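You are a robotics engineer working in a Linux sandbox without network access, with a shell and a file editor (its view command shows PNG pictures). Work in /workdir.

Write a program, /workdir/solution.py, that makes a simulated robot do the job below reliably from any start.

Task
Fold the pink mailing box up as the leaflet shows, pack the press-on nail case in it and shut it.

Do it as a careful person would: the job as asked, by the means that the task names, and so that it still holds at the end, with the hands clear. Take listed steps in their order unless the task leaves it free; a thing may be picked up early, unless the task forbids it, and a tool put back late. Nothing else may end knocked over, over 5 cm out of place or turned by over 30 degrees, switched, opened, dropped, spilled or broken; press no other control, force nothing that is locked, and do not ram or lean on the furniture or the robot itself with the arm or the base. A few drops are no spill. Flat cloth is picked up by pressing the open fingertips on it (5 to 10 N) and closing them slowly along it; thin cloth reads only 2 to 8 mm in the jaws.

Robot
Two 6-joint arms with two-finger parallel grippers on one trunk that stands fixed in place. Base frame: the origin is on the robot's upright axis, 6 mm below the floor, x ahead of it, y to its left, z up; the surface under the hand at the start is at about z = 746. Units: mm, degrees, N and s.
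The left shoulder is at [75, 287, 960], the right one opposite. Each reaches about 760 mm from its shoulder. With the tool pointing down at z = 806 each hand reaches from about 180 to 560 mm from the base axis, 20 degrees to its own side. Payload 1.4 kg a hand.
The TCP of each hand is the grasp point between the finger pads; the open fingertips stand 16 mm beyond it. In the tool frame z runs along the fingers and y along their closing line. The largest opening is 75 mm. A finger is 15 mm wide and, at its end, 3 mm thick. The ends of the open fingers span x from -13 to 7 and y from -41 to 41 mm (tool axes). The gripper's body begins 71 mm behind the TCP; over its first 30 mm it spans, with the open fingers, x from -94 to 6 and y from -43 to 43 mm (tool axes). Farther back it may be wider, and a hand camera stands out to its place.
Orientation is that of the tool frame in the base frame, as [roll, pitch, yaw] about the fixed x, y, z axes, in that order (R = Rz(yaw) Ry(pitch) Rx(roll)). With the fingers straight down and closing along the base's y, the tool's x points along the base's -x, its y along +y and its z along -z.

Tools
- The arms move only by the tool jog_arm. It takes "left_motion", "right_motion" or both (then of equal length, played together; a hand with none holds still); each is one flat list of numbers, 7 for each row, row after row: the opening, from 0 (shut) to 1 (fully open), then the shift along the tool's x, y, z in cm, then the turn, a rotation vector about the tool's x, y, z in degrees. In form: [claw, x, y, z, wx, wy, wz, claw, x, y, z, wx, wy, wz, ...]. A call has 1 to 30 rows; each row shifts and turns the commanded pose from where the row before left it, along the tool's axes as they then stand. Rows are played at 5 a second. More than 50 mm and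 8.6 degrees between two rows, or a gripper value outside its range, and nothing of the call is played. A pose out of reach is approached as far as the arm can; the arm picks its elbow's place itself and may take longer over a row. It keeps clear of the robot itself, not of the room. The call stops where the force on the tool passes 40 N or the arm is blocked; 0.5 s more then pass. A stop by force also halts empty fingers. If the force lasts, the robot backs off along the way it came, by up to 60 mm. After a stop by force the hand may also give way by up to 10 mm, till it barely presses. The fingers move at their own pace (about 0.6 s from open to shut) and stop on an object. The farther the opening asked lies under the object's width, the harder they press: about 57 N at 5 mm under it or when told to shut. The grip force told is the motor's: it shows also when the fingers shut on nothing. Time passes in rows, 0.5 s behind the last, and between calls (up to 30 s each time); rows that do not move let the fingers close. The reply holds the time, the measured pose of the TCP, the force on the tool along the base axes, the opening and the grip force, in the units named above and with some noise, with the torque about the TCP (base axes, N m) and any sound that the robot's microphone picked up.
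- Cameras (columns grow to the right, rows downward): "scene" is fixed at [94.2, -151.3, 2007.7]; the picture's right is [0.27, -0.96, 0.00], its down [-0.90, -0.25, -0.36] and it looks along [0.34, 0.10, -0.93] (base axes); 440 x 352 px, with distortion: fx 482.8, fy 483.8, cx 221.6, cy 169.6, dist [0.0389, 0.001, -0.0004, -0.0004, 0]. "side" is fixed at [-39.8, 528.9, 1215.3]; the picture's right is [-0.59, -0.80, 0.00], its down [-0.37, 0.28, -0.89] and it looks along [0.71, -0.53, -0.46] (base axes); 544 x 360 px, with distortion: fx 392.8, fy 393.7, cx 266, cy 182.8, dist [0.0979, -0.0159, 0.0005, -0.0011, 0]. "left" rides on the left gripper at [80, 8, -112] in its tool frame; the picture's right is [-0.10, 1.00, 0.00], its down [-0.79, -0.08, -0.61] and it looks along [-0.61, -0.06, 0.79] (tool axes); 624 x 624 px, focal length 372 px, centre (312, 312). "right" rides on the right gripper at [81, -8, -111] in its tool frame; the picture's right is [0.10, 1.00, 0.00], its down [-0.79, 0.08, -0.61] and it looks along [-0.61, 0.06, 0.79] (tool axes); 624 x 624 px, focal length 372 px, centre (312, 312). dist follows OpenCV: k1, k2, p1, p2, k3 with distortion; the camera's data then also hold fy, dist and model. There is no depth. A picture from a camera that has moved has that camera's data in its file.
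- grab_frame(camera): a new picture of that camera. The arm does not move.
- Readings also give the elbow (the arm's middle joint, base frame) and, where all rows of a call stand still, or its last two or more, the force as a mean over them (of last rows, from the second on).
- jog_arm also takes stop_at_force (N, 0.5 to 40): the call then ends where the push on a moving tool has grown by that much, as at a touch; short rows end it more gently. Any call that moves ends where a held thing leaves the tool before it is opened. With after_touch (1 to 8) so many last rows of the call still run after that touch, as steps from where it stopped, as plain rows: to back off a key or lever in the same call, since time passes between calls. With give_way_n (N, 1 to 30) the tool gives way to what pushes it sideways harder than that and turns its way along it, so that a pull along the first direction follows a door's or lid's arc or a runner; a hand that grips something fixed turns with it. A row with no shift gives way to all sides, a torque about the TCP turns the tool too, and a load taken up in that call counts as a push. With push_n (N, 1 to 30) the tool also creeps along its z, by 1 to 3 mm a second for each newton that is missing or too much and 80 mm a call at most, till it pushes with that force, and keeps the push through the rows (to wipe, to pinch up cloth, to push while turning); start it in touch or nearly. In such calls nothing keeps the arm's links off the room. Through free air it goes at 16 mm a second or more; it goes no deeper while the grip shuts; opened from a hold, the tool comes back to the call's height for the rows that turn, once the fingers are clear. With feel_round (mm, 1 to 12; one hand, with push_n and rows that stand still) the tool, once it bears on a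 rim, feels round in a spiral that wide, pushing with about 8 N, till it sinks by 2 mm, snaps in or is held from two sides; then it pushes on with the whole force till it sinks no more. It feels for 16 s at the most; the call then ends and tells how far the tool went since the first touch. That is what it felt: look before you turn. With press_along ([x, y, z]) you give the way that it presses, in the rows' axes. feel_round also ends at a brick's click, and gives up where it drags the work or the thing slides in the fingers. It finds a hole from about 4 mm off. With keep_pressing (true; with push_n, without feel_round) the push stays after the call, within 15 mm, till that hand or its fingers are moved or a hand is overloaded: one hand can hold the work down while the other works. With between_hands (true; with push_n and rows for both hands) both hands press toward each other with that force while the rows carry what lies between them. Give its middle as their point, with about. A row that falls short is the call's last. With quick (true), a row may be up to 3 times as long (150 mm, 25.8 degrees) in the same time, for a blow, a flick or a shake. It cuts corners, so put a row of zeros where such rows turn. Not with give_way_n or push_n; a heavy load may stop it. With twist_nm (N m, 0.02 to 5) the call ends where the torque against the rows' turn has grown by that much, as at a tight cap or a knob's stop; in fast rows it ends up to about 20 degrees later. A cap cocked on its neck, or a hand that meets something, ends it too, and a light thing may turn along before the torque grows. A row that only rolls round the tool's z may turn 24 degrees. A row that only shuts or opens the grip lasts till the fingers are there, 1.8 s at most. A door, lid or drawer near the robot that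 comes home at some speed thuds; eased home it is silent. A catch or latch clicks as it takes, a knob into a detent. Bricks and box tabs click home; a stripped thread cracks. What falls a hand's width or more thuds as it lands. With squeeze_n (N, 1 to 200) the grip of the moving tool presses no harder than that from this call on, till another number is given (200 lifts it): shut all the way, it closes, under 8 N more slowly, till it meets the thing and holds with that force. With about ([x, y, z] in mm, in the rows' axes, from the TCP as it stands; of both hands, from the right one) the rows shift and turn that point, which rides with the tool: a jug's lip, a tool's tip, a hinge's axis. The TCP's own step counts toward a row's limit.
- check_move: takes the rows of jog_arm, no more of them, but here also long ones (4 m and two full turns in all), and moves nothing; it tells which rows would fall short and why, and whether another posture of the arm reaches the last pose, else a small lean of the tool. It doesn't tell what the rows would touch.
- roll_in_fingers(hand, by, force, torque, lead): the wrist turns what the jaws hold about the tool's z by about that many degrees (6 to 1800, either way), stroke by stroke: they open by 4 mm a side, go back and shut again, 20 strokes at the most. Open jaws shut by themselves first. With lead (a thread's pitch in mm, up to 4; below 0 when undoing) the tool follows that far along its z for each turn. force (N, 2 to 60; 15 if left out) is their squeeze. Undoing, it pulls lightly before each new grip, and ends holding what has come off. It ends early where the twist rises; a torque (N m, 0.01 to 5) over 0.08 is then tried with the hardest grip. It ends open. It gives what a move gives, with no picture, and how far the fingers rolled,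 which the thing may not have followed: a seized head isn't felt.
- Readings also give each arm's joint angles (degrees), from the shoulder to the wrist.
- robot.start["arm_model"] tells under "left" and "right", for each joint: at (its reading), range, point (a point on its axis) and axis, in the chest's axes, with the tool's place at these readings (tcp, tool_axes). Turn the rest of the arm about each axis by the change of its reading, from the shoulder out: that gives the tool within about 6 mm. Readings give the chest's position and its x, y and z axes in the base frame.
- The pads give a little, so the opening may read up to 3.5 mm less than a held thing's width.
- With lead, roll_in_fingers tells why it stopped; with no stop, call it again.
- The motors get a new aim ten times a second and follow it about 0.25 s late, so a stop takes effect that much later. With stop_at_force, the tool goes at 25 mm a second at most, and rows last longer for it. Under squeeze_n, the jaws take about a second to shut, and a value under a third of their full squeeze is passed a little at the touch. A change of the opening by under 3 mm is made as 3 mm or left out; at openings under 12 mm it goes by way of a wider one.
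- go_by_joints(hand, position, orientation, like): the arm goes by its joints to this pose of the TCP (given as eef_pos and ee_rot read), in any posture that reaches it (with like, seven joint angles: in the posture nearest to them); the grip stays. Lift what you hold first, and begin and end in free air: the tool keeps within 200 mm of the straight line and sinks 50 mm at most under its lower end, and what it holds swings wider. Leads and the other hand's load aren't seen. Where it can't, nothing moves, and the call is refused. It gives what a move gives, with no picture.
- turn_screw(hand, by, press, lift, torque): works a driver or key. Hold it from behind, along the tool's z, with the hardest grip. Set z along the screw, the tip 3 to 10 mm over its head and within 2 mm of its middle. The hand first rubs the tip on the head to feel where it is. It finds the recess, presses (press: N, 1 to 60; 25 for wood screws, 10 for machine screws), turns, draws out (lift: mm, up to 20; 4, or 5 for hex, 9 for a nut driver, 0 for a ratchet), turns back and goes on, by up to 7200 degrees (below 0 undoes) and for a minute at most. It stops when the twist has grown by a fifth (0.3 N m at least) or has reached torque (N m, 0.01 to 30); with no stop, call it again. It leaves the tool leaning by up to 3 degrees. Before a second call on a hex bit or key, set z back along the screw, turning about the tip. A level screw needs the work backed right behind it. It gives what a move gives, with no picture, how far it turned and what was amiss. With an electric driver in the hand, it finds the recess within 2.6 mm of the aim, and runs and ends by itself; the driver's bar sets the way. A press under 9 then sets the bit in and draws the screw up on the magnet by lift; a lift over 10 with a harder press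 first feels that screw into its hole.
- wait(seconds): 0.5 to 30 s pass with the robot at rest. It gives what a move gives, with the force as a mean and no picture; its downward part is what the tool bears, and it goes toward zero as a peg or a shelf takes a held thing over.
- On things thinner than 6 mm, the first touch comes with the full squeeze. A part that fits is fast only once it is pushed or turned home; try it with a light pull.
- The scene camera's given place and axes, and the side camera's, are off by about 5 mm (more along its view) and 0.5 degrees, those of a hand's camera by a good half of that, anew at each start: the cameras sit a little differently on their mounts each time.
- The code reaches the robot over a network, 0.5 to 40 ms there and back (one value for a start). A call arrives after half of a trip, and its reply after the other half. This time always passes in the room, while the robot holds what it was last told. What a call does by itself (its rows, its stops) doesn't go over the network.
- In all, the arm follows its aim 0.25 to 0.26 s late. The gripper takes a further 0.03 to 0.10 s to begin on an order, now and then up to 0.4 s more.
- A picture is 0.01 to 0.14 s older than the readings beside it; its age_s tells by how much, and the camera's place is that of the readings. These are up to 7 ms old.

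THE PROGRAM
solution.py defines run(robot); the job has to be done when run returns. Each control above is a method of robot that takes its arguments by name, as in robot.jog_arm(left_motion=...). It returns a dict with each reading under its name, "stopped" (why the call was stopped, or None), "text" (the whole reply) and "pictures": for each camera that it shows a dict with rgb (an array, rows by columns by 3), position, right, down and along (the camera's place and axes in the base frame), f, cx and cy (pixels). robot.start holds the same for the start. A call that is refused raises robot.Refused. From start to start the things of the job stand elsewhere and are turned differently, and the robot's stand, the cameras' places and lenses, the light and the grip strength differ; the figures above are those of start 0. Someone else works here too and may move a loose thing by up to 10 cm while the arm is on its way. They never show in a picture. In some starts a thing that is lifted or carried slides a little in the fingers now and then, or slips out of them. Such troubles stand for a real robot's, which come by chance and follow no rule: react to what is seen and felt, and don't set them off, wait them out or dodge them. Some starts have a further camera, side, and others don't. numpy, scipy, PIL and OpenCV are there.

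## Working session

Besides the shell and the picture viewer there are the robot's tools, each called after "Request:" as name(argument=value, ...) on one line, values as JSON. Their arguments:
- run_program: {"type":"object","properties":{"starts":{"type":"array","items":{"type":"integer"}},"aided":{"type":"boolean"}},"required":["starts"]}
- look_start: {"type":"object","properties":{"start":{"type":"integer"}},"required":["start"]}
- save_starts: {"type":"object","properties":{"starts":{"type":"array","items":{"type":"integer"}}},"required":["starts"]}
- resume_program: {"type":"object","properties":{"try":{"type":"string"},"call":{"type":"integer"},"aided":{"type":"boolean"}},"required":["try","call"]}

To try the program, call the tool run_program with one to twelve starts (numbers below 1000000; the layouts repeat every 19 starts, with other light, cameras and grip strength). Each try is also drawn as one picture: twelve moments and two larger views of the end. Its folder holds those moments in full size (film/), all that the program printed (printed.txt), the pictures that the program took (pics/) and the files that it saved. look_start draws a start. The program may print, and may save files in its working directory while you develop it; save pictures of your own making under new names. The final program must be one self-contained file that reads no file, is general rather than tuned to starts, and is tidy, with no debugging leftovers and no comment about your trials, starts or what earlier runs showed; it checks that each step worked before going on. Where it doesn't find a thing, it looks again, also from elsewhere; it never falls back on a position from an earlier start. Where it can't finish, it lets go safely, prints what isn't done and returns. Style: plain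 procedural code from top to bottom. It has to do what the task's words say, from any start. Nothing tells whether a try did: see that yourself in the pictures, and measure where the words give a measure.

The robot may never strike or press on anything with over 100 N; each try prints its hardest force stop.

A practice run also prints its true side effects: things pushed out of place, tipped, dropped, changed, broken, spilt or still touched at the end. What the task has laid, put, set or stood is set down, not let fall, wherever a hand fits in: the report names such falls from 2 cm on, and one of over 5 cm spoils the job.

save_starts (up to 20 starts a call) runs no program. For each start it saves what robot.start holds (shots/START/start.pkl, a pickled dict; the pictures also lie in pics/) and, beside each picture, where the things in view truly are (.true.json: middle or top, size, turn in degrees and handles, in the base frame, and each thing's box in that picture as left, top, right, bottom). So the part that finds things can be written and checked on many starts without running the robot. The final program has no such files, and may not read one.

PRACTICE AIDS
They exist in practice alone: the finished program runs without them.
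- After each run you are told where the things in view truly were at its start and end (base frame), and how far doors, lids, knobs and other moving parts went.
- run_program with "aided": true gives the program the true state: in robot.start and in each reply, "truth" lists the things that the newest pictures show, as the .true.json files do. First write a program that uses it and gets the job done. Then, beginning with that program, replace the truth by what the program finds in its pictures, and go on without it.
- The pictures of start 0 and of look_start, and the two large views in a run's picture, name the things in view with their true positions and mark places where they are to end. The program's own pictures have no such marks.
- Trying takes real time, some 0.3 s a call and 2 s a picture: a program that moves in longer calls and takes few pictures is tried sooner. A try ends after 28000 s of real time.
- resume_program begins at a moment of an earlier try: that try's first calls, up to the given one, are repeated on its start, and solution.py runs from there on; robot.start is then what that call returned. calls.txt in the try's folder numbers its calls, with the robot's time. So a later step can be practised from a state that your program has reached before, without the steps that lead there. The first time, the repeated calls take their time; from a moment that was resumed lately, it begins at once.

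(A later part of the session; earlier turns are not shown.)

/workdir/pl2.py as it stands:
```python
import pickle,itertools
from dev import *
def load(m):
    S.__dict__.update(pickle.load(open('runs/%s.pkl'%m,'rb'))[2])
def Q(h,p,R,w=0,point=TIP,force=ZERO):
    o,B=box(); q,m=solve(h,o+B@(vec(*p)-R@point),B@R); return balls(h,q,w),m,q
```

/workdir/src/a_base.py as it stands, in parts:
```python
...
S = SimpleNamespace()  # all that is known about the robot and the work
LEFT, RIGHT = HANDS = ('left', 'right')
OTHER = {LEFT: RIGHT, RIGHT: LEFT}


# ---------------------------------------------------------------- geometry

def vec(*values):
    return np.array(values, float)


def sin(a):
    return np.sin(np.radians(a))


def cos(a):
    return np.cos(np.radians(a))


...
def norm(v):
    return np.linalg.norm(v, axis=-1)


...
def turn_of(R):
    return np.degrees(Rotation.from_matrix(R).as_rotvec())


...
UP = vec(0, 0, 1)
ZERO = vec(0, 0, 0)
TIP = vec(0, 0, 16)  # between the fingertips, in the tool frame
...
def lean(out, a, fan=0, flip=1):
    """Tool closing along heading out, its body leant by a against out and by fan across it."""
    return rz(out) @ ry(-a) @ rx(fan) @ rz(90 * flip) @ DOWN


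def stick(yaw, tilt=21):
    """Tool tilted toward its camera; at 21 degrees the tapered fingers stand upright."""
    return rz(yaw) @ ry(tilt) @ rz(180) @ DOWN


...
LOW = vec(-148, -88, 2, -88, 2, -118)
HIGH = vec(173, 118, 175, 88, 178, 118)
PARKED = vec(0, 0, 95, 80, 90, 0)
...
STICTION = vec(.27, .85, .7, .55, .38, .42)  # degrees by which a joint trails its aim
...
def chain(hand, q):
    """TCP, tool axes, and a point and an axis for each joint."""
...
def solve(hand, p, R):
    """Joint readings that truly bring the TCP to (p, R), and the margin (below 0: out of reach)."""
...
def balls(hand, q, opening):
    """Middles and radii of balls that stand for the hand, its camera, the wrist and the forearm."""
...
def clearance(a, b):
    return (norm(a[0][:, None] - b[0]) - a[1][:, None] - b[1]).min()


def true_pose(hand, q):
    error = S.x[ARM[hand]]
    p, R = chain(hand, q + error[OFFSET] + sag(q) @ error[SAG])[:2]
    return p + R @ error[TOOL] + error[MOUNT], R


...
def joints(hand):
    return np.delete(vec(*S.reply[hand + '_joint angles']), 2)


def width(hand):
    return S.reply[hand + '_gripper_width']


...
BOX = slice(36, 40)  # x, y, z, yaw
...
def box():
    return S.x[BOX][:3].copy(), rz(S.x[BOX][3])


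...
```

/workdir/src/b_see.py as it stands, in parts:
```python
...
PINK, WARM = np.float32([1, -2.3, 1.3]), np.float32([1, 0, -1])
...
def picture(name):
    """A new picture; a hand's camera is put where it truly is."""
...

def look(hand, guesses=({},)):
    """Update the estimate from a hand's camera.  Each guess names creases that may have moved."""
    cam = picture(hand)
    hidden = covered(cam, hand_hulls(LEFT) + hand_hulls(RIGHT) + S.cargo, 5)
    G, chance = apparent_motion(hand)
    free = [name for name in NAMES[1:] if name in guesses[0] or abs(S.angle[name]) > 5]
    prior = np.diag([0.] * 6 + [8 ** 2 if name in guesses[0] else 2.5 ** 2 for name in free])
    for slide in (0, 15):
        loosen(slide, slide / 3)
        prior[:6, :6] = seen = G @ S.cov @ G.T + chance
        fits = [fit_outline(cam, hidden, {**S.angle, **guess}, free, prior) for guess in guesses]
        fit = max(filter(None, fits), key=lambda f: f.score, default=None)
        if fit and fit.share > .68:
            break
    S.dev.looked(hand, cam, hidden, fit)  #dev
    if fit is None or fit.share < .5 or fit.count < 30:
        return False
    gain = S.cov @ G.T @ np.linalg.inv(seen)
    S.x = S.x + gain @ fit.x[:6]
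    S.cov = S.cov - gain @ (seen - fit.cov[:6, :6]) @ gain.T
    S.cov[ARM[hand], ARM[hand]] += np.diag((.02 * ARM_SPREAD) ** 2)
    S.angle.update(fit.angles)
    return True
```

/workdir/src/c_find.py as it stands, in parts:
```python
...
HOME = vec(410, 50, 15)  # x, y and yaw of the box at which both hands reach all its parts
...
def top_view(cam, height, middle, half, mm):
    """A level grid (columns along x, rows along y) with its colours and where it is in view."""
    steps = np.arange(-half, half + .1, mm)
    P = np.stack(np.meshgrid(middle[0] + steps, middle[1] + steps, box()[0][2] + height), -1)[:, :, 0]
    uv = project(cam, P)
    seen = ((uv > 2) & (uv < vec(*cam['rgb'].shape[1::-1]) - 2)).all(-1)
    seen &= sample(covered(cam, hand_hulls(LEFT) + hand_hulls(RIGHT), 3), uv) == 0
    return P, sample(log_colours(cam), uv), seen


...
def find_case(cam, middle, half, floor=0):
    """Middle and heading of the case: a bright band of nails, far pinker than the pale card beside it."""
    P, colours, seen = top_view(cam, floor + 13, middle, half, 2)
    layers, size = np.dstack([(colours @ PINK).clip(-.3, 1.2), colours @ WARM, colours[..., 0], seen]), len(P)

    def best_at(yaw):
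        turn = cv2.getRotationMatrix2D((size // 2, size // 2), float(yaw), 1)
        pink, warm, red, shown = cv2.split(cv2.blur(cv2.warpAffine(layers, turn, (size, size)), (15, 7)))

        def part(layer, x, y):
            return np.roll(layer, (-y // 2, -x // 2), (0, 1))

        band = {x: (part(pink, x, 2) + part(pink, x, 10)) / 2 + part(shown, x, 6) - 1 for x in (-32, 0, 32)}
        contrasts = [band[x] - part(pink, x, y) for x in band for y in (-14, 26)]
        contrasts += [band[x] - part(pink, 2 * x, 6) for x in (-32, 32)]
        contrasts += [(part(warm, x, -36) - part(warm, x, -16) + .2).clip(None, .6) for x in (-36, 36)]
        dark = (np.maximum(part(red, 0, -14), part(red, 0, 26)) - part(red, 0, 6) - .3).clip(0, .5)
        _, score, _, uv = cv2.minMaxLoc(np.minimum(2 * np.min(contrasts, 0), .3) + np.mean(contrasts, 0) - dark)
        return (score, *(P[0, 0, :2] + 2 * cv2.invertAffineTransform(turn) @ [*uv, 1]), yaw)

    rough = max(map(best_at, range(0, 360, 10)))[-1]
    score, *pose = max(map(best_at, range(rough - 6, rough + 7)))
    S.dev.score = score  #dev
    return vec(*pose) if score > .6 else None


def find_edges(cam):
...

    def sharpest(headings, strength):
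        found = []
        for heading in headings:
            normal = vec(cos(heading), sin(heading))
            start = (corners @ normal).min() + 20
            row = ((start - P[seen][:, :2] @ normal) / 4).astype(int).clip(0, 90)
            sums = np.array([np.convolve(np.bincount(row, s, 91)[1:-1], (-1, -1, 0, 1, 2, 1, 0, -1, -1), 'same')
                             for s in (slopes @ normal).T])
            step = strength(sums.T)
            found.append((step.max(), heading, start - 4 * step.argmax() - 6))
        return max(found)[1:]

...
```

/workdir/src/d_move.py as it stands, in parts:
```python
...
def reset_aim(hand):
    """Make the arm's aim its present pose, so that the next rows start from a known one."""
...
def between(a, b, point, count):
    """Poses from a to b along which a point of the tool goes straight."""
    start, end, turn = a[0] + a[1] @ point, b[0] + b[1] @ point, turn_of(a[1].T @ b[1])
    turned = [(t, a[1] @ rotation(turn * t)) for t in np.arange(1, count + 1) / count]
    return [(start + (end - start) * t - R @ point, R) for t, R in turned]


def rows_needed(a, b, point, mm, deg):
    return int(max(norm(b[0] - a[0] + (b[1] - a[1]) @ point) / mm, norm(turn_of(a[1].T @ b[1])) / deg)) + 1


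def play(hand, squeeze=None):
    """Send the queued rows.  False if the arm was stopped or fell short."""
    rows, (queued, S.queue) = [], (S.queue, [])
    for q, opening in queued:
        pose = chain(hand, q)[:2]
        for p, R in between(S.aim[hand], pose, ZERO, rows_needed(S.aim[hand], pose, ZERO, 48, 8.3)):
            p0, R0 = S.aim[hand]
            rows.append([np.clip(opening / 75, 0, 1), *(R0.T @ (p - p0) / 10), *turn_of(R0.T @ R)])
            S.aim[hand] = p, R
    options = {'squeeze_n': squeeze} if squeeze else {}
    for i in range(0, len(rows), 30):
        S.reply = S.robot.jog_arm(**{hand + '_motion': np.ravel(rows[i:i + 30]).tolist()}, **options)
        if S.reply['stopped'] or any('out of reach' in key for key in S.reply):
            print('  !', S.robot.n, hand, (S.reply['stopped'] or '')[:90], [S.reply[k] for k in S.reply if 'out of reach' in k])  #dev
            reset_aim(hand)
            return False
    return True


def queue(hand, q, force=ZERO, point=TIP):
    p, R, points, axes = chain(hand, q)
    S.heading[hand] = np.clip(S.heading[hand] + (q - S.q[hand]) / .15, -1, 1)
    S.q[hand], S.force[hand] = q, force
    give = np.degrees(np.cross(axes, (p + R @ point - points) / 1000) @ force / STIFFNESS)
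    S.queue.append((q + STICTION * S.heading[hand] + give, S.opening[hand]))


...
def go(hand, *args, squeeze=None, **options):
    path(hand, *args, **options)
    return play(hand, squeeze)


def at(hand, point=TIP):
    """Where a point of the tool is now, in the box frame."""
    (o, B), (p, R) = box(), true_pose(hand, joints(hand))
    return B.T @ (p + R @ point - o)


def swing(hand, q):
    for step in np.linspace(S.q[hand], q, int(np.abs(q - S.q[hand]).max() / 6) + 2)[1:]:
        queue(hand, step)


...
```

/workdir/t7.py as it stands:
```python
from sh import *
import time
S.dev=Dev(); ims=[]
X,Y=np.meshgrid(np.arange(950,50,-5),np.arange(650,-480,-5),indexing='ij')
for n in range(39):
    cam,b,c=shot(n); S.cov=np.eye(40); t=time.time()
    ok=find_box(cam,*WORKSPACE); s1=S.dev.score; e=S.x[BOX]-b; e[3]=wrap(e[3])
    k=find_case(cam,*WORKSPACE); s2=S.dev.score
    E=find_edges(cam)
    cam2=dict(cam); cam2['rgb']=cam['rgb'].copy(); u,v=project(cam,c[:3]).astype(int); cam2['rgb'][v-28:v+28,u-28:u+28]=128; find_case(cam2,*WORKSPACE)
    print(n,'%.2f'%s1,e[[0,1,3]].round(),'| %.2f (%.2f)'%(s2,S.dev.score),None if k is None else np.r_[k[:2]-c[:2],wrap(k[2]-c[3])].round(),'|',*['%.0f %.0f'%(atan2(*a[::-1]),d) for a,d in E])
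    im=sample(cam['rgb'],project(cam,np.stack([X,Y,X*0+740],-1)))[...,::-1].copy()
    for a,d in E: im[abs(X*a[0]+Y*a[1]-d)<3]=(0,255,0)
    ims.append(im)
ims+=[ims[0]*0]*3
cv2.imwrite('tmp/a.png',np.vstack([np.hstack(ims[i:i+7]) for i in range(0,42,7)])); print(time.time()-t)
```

```bash
cd /workdir && python3 - <<'E'
s=open('src/c_find.py').read()
s=s.replace("""    seen = ((uv > 2) & (uv < vec(*cam['rgb'].shape[1::-1]) - 2)).all(-1)
""","""    seen = ((uv > 2) & (uv < vec(*cam['rgb'].shape[1::-1]) - 2)).all(-1) & (norm(P[..., :2]) < 860)
""")
s=s.replace("a bright band","a band").replace("colours @ WARM, colours[..., 0], seen])","colours @ WARM, seen])").replace("pink, warm, red, shown","pink, warm, shown")
s=s.replace("        dark = (np.maximum(part(red, 0, -14), part(red, 0, 26)) - part(red, 0, 6) - .3).clip(0, .5)\n","").replace(" - dark)",")")
s=s.replace("def sharpest(headings, strength):","def sharpest(headings, strength, inside):").replace("start = (corners @ normal).min() + 20","start = (inside @ normal).min() + 20")
a=s.index("        return max(found)[1:]")
s=s[:a]+'''        _, heading, offset = max(found)
        return heading, (vec(cos(heading), sin(heading)), offset)

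    heading, back = sharpest(range(115, 246), lambda sums: sums[:, 0], corners)
    nearest = HOME[:2] + back[0] * (400 + back[1] - HOME[:2] @ back[0])
    return sharpest(range(heading - 202, heading - 157), norm, np.r_[corners, [nearest]])[1], back
'''
open('src/c_find.py','w').write(s)

s=open('src/a_base.py').read()
s=s.replace('''OTHER = {LEFT: RIGHT, RIGHT: LEFT}
''','''OTHER = {LEFT: RIGHT, RIGHT: LEFT}


class Balked(Exception):
    """A step could not be carried through."""


def need(condition, trouble):
    if not condition:
        raise Balked(trouble)
''')
open('src/a_base.py','w').write(s)

s=open('src/b_see.py').read()
s=s.replace('''def look(hand, guesses=({},)):
    """Update the estimate from a hand's camera.  Each guess names creases that may have moved."""
    cam = picture(hand)''','''def look(hand):
    """Update the estimate from a hand's camera.  Each of S.guesses names creases that may have moved."""
    cam, guesses = picture(hand), S.guesses''')
s=s.replace("fit.count < 30","fit.count < 20").replace("""    S.angle.update(fit.angles)
""","""    S.angle.update(fit.angles)
    S.guesses = [{}]
""")
open('src/b_see.py','w').write(s)

s=open('src/d_move.py').read()
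a=s.index('def play'); b=s.index('def queue')
s=s[:a]+'''def play(hand, squeeze=None):
    """Send the queued rows."""
    rows, (queued, S.queue) = [], (S.queue, [])
    for q, opening in queued:
        pose = chain(hand, q)[:2]
        for p, R in between(S.aim[hand], pose, ZERO, rows_needed(S.aim[hand], pose, ZERO, 48, 8.3)):
            p0, R0 = S.aim[hand]
            rows.append([np.clip(opening / 75, 0, 1), *(R0.T @ (p - p0) / 10), *turn_of(R0.T @ R)])
            S.aim[hand] = p, R
    options = {'squeeze_n': squeeze} if squeeze else {}
    for i in range(0, len(rows), 30):
        S.reply = S.robot.jog_arm(**{hand + '_motion': np.ravel(rows[i:i + 30]).tolist()}, **options)
        S.clicked = S.clicked or 'click' in str(S.reply.get('heard'))
        trouble = S.reply['stopped'] or ''.join(S.reply[key] for key in S.reply if 'out of reach' in key)
        if trouble:
            reset_aim(hand)
            raise Balked(f'{hand} hand, {trouble}')


'''+s[b:]
s=s.replace("S.queue.append((q + STICTION * S.heading[hand] + give, S.opening[hand]))","S.queue.append(((q + STICTION * S.heading[hand] + give).clip(LOW, HIGH), S.opening[hand]))")
a=s.index('def swing')
s=s[:a]+'''def swing(*stations):
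    """Joint positions, row by row, from the first station through the others."""
    return [q for a, b in zip(stations, stations[1:]) for q in np.linspace(a, b, int(np.abs(b - a).max() / 6) + 2)[1:]]


def column(hand, q):
    """Joint positions from q straight up to the travelling height."""
    steps = [q]
    while len(steps) < 14:
        p, R = true_pose(hand, steps[-1])
        if (p + R @ TIP - box()[0])[2] > S.height:
            break
        q, margin = solve(hand, p + 25 * UP, R)
        steps.append(q if margin > 2 else steps[-1] - [0, 4, 0, 0, 0, 0])
    return steps


def room(hand, q):
    """The least gap between this arm and the other one or what leans back behind the card."""
    other, (normal, offset) = OTHER[hand], S.edges[1]
    middles, radii = arm = balls(hand, q, S.opening[hand])
    behind = middles[:, :2] @ normal - offset + .35 * (middles[:, 2] - box()[0][2]) - radii
    return min(clearance(arm, balls(other, joints(other), width(other))), behind.min())


def posture(hand, p, R, point=TIP):
    o, B = box()
    return solve(hand, o + B @ (p - R @ point), B @ R)


def travel(hand, p, R, opening, point=TIP):
    """Go over the top to a pose in the box frame, by a detour to the side if the other arm is in the way."""
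    up, down = column(hand, S.q[hand]), column(hand, posture(hand, p, R, point)[0].clip(LOW, HIGH))[::-1]
    for q in up[1:]:
        queue(hand, q)
    S.opening[hand] = opening
    routes = [swing(up[-1], up[-1] - aside, down[0] - aside, down[0]) for aside in np.outer((0, 10, 20), np.eye(6)[0])]
    for q in max(routes, key=lambda route: min(25, *(room(hand, q) for q in route))) + swing(*down):
        queue(hand, q)
    play(hand, 30)


def hover(hand, p, R, opening, point=TIP):
    """Go to a pose over the box and check from there where the box is."""
    travel(hand, p, R, opening, point)
    need(look(hand), 'the box is not where it was')
    if norm(at(hand, point) - p) > 12:
        go(hand, p, R, point=point)
        need(look(hand), 'the box is not where it was')


def park(hand):
    if np.abs(S.q[hand] - PARKED).max() > 3:
        for q in swing(*column(hand, S.q[hand]), PARKED):
            queue(hand, q)
        play(hand)


def rate(ways, o, B):
    """How well each way (hand, choice, cost, fingertip poses) is reached with its frame at (o, B)."""
    scores = []
    for hand, _, cost, poses in ways:
        P, Rs = np.array([p - R @ TIP for p, R in poses]), np.array([R for _, R in poses])
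        margin = solve(hand, o[..., None, :] + P @ np.swapaxes(B, -1, -2), B[..., None, :, :] @ Rs)[1].min(-1)
        scores.append(np.minimum(margin, 12) + margin / 20 + 3 * np.minimum(margin - 3, 0) - cost)
    return np.array(scores)


def best_way(ways):
    """The hand and choice that are best for reach and leave room to the other arm."""
    tight = [min(15, *(room(hand, posture(hand, *pose)[0]) for pose in poses)) - 15 for hand, _, _, poses in ways]
    scores = rate(ways, *box()) + np.array(tight) / 2
    if scores.max() < 7: print('  low score %.0f (%.0f)' % (scores.max(), tight[scores.argmax()]))  #dev
    return ways[scores.argmax()][:2]
'''
open('src/d_move.py','w').write(s)
E
sh build.sh;  python3 t7.py | cut -d'|' -f2- > tmp/o.txt; paste <(head -19 tmp/o.txt | nl -v0 -w2) <(tail -n +20 tmp/o.txt)
cat > t8.py <<'E'
from pl2 import *
load('045_start9/pinch')
for bx in ((400,50,15),(410,80,18),(420,30,12)):
  S.x[BOX][[0,1,3]]=bx
  H=Q(RIGHT,(-48,-65,10),lean(-90,0,20,1),12)
  print(bx,H[1].round())
  for yaw in (-90,-105,-120,-135):
    for tilt in (-18,-28):
        pt=vec(-16,0,5); b,m,q=Q(LEFT,(45,-63.5,50),stick(yaw,tilt),0,pt)
        S.queue=[]; S.q[LEFT]=q; queue(LEFT,q,vec(0,0,-28),pt); qa=S.queue[0][0]
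        print(' ',yaw,tilt,'m%.0f c%.0f aim c%.0f'%(m,clearance(b,H[0]),clearance(balls(LEFT,qa,0),H[0])),q.round(),(qa-q).round())
E
python3 t8.py
```

```text
 0	 1.03 (0.55) [-1.  3.  0.] | 39 136 -153 -661	 1.14 (0.39) [ 0. -2.  0.] | 40 119 -153 -655
 1	 0.97 (0.49) [ 6. -2.  0.] | 36 114 -150 -651	 0.75 (0.53) [-6. -3.  0.] | 31 235 -150 -636
 2	 0.95 (0.27) [-3. -5. -1.] | 50 223 -141 -705	 0.92 (0.29) [-2. -2.  1.] | 51 210 -140 -701
 3	 0.97 (0.31) [-8.  4.  0.] | 53 95 -122 -541	 0.85 (0.22) [-3. 12.  0.] | 53 108 -121 -541
 4	 0.90 (0.37) [-1. -5.  0.] | 56 185 -135 -681	 0.93 (0.57) [-3.  9.  0.] | 56 196 -135 -694
 5	 0.91 (0.39) [ 8. -2.  0.] | 25 273 -137 -598	 0.88 (0.37) [6. 3. 1.] | 25 274 -137 -599
 6	 1.00 (0.31) [ 8.  1. -1.] | 45 126 -125 -540	 0.74 (0.32) [-8. -1. -1.] | 46 105 -123 -525
 7	 0.87 (0.52) [-9. 10.  1.] | 31 227 -155 -691	 0.74 (0.41) [-8.  4.  0.] | 31 227 -156 -695
 8	 0.94 (0.32) [-4. -3.  0.] | 52 106 -142 -609	 0.95 (0.35) [ 3. -0.  0.] | 48 150 -142 -612
 9	 0.86 (0.55) [ 3. -7. -1.] | 40 104 -147 -612	 0.97 (0.57) [12. -0.  1.] | 43 87 -146 -610
10	 0.99 (0.49) [-6. -5. -1.] | 31 145 -142 -566	 1.11 (0.52) [10. -6.  0.] | 32 151 -142 -579
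11	 0.85 (0.32) [-17.   4.   0.] | 35 226 -158 -757	 0.87 (0.39) [2. 7. 0.] | 35 233 -158 -707
12	 0.98 (0.44) [10. -1.  0.] | 48 205 -145 -682	 0.86 (0.39) [  1. -13.  -1.] | 48 189 -128 -682
13	 0.86 (0.46) [-9. 11.  2.] | 31 272 -141 -638	 0.97 (0.39) [ 0. -4.  1.] | 35 184 -140 -635
14	 0.82 (0.41) [-10.   8.   0.] | 53 137 -126 -654	 0.82 (0.40) [1. 1. 0.] | 53 145 -131 -611
15	 0.84 (0.34) [8. 9. 0.] | 41 197 -133 -666	 0.84 (0.25) [10.  7.  1.] | 42 192 -133 -670
16	 0.37 (0.37) None | 60 29 -129 -529	 0.88 (0.42) [-3. 16.  0.] | 25 108 -169 -508
17	 0.99 (0.38) [14. -7. -1.] | 41 151 -131 -588	 0.97 (0.27) [ 6. -5. -1.] | 41 142 -131 -583
18	 1.04 (0.38) [-3.  3.  1.] | 48 215 -150 -702	 0.81 (0.36) [-11. -14.  -1.] | 47 214 -151 -685
	 0.98 (0.38) [ 1. 10.  0.] | 40 124 -153 -669
	3.0577809810638428
(400, 50, 15) 20.0
  -90 -18 m-15 c-1 aim c-6 [ 30.  46.  89.  32.  76. 133.] [ -0.   9.   5.  11.   9. -15.]
  -90 -28 m-15 c-5 aim c-4 [ 27.  44.  99.  18.  68. 133.] [ -0.   9.   5.  15.  12. -15.]
  -105 -18 m2 c-5 aim c5 [ 28.  51.  81.  41.  73. 116.] [-0.  9.  5.  7. 11. -0.]
  -105 -28 m3 c-15 aim c11 [ 25.  49.  88.  31.  63. 115.] [-0.  8.  5.  9. 15. -0.]
  -120 -18 m18 c-9 aim c-1 [ 27.  56.  70.  51.  71. 100.] [-0.  9.  4.  3. 13. -0.]
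  -120 -28 m21 c-4 aim c5 [24. 56. 74. 46. 61. 97.] [-0.  8.  4.  3. 17. -0.]
  -135 -18 m18 c0 aim c-10 [27. 63. 56. 63. 71. 84.] [-0.  9.  4. -1. 13. -0.]
  -135 -28 m16 c-7 aim c3 [24. 66. 54. 64. 61. 80.] [-0.  8.  4. -3. 17. -0.]
(410, 80, 18) 25.0
  -90 -18 m-14 c-1 aim c-6 [ 26.  45.  92.  32.  76. 132.] [ -0.   8.   5.  11.   9. -14.]
  -90 -28 m-13 c-5 aim c-6 [ 23.  43. 101.  18.  68. 131.] [ -0.   8.   5.  15.  12. -13.]
  -105 -18 m3 c-5 aim c2 [ 24.  49.  84.  40.  73. 115.] [-0.  8.  5.  7. 12. -0.]
  -105 -28 m4 c-16 aim c9 [ 21.  48.  91.  30.  63. 114.] [-0.  8.  5.  9. 15. -0.]
  -120 -18 m19 c-10 aim c-3 [23. 55. 73. 50. 71. 99.] [-0.  8.  4.  3. 13. -0.]
  -120 -28 m22 c-4 aim c3 [20. 55. 76. 45. 61. 96.] [-0.  8.  4.  3. 17. -0.]
  -135 -18 m21 c-0 aim c-12 [23. 61. 60. 61. 71. 83.] [-0.  8.  4. -2. 13. -0.]
  -135 -28 m19 c-9 aim c2 [20. 64. 58. 63. 61. 79.] [-0.  8.  4. -3. 17. -0.]
(420, 30, 12) 25.0
  -90 -18 m-13 c-1 aim c2 [ 31.  52.  78.  38.  76. 131.] [ -0.   9.   5.  11.  10. -13.]
  -90 -28 m-13 c-5 aim c-0 [ 28.  49.  88.  24.  68. 131.] [ -0.   9.   5.  15.  13. -13.]
  -105 -18 m4 c-5 aim c12 [ 29.  57.  68.  48.  73. 114.] [-0.  9.  5.  7. 12. -0.]
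  -105 -28 m5 c-15 aim c16 [ 27.  55.  76.  38.  63. 113.] [-0.  9.  5.  9. 15. -0.]
  -120 -18 m16 c-9 aim c5 [29. 64. 54. 59. 71. 98.] [-0.  9.  4.  3. 13. -0.]
  -120 -28 m19 c-3 aim c10 [26. 64. 58. 55. 61. 96.] [-0.  9.  4.  3. 17. -0.]
  -135 -18 m2 c0 aim c-3 [29. 77. 29. 77. 71. 82.] [-0.  9.  4. -2. 13. -0.]
  -135 -28 m0 c-8 aim c10 [26. 83. 20. 82. 61. 79.] [-0.  9.  4. -3. 17. -0.]
```

```bash
cd /workdir && cat > t8.py <<'E'
from pl2 import *
load('045_start9/pinch')
for bx in ((410,55,15),):
 S.x[BOX][[0,1,3]]=bx
 for X,fan in ((-48,20),(-48,28),(-40,34)):
  H=Q(RIGHT,(X,-65,10),lean(-90,0,fan,1),12)
  print(bx,X,fan,H[1].round(),H[2].round())
  for yaw in (-110,-120,-130):
    for tilt in (-22,-30):
        pt=vec(-16,0,5); b,m,q=Q(LEFT,(68,-63.5,50),stick(yaw,tilt),0,pt)
        cs=[]
        for F in (0,7,14,21,28):
            S.queue=[]; S.q[LEFT]=q; queue(LEFT,q,vec(0,0,-F),pt); cs.append(clearance(balls(LEFT,S.queue[0][0],0),H[0]))
        D=norm(b[0][:,None]-H[0][0])-b[1][:,None]-H[0][1]
        print(' ',yaw,tilt,'m%.0f'%m,np.round(cs),np.unravel_index(D.argmin(),D.shape))
E
python3 t8.py
```

```text
(410, 55, 15) -48 20 23.0 [ 42.  40. 105.  18.  97.  28.]
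  -110 -22 m11 [14.  5. 24.  5. 15.] (np.int64(6), np.int64(8))
  -110 -30 m12 [15. 13. 31. 23. 19.] (np.int64(6), np.int64(8))
  -120 -22 m20 [19. 14. 24.  5. 12.] (np.int64(6), np.int64(8))
  -120 -30 m22 [20. 16. 27. 24. 18.] (np.int64(2), np.int64(14))
  -130 -22 m10 [14. 12. 24.  7. 11.] (np.int64(2), np.int64(14))
  -130 -30 m9 [16. 12. 23. 22. 17.] (np.int64(2), np.int64(14))
(410, 55, 15) -48 28 19.0 [ 44.  37. 114.   5. 101.  28.]
  -110 -22 m11 [26. 21. 31. 16. 25.] (np.int64(6), np.int64(8))
  -110 -30 m12 [29. 28. 45. 33. 30.] (np.int64(6), np.int64(8))
  -120 -22 m20 [32. 29. 30. 14. 21.] (np.int64(6), np.int64(8))
  -120 -30 m22 [38. 38. 47. 33. 29.] (np.int64(6), np.int64(8))
  -130 -22 m10 [35. 34. 31. 15. 20.] (np.int64(2), np.int64(14))
  -130 -30 m9 [41. 38. 46. 32. 28.] (np.int64(2), np.int64(14))
(410, 55, 15) -40 34 19.0 [ 45.  36. 119.  -4. 104.  28.]
  -110 -22 m11 [29. 26. 32. 19. 28.] (np.int64(6), np.int64(8))
  -110 -30 m12 [32. 33. 48. 35. 34.] (np.int64(6), np.int64(8))
  -120 -22 m20 [35. 34. 31. 17. 24.] (np.int64(6), np.int64(8))
  -120 -30 m22 [41. 43. 48. 35. 33.] (np.int64(6), np.int64(8))
  -130 -22 m10 [43. 44. 31. 17. 23.] (np.int64(6), np.int64(8))
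  -130 -30 m9 [51. 51. 50. 34. 32.] (np.int64(6), np.int64(8))
```

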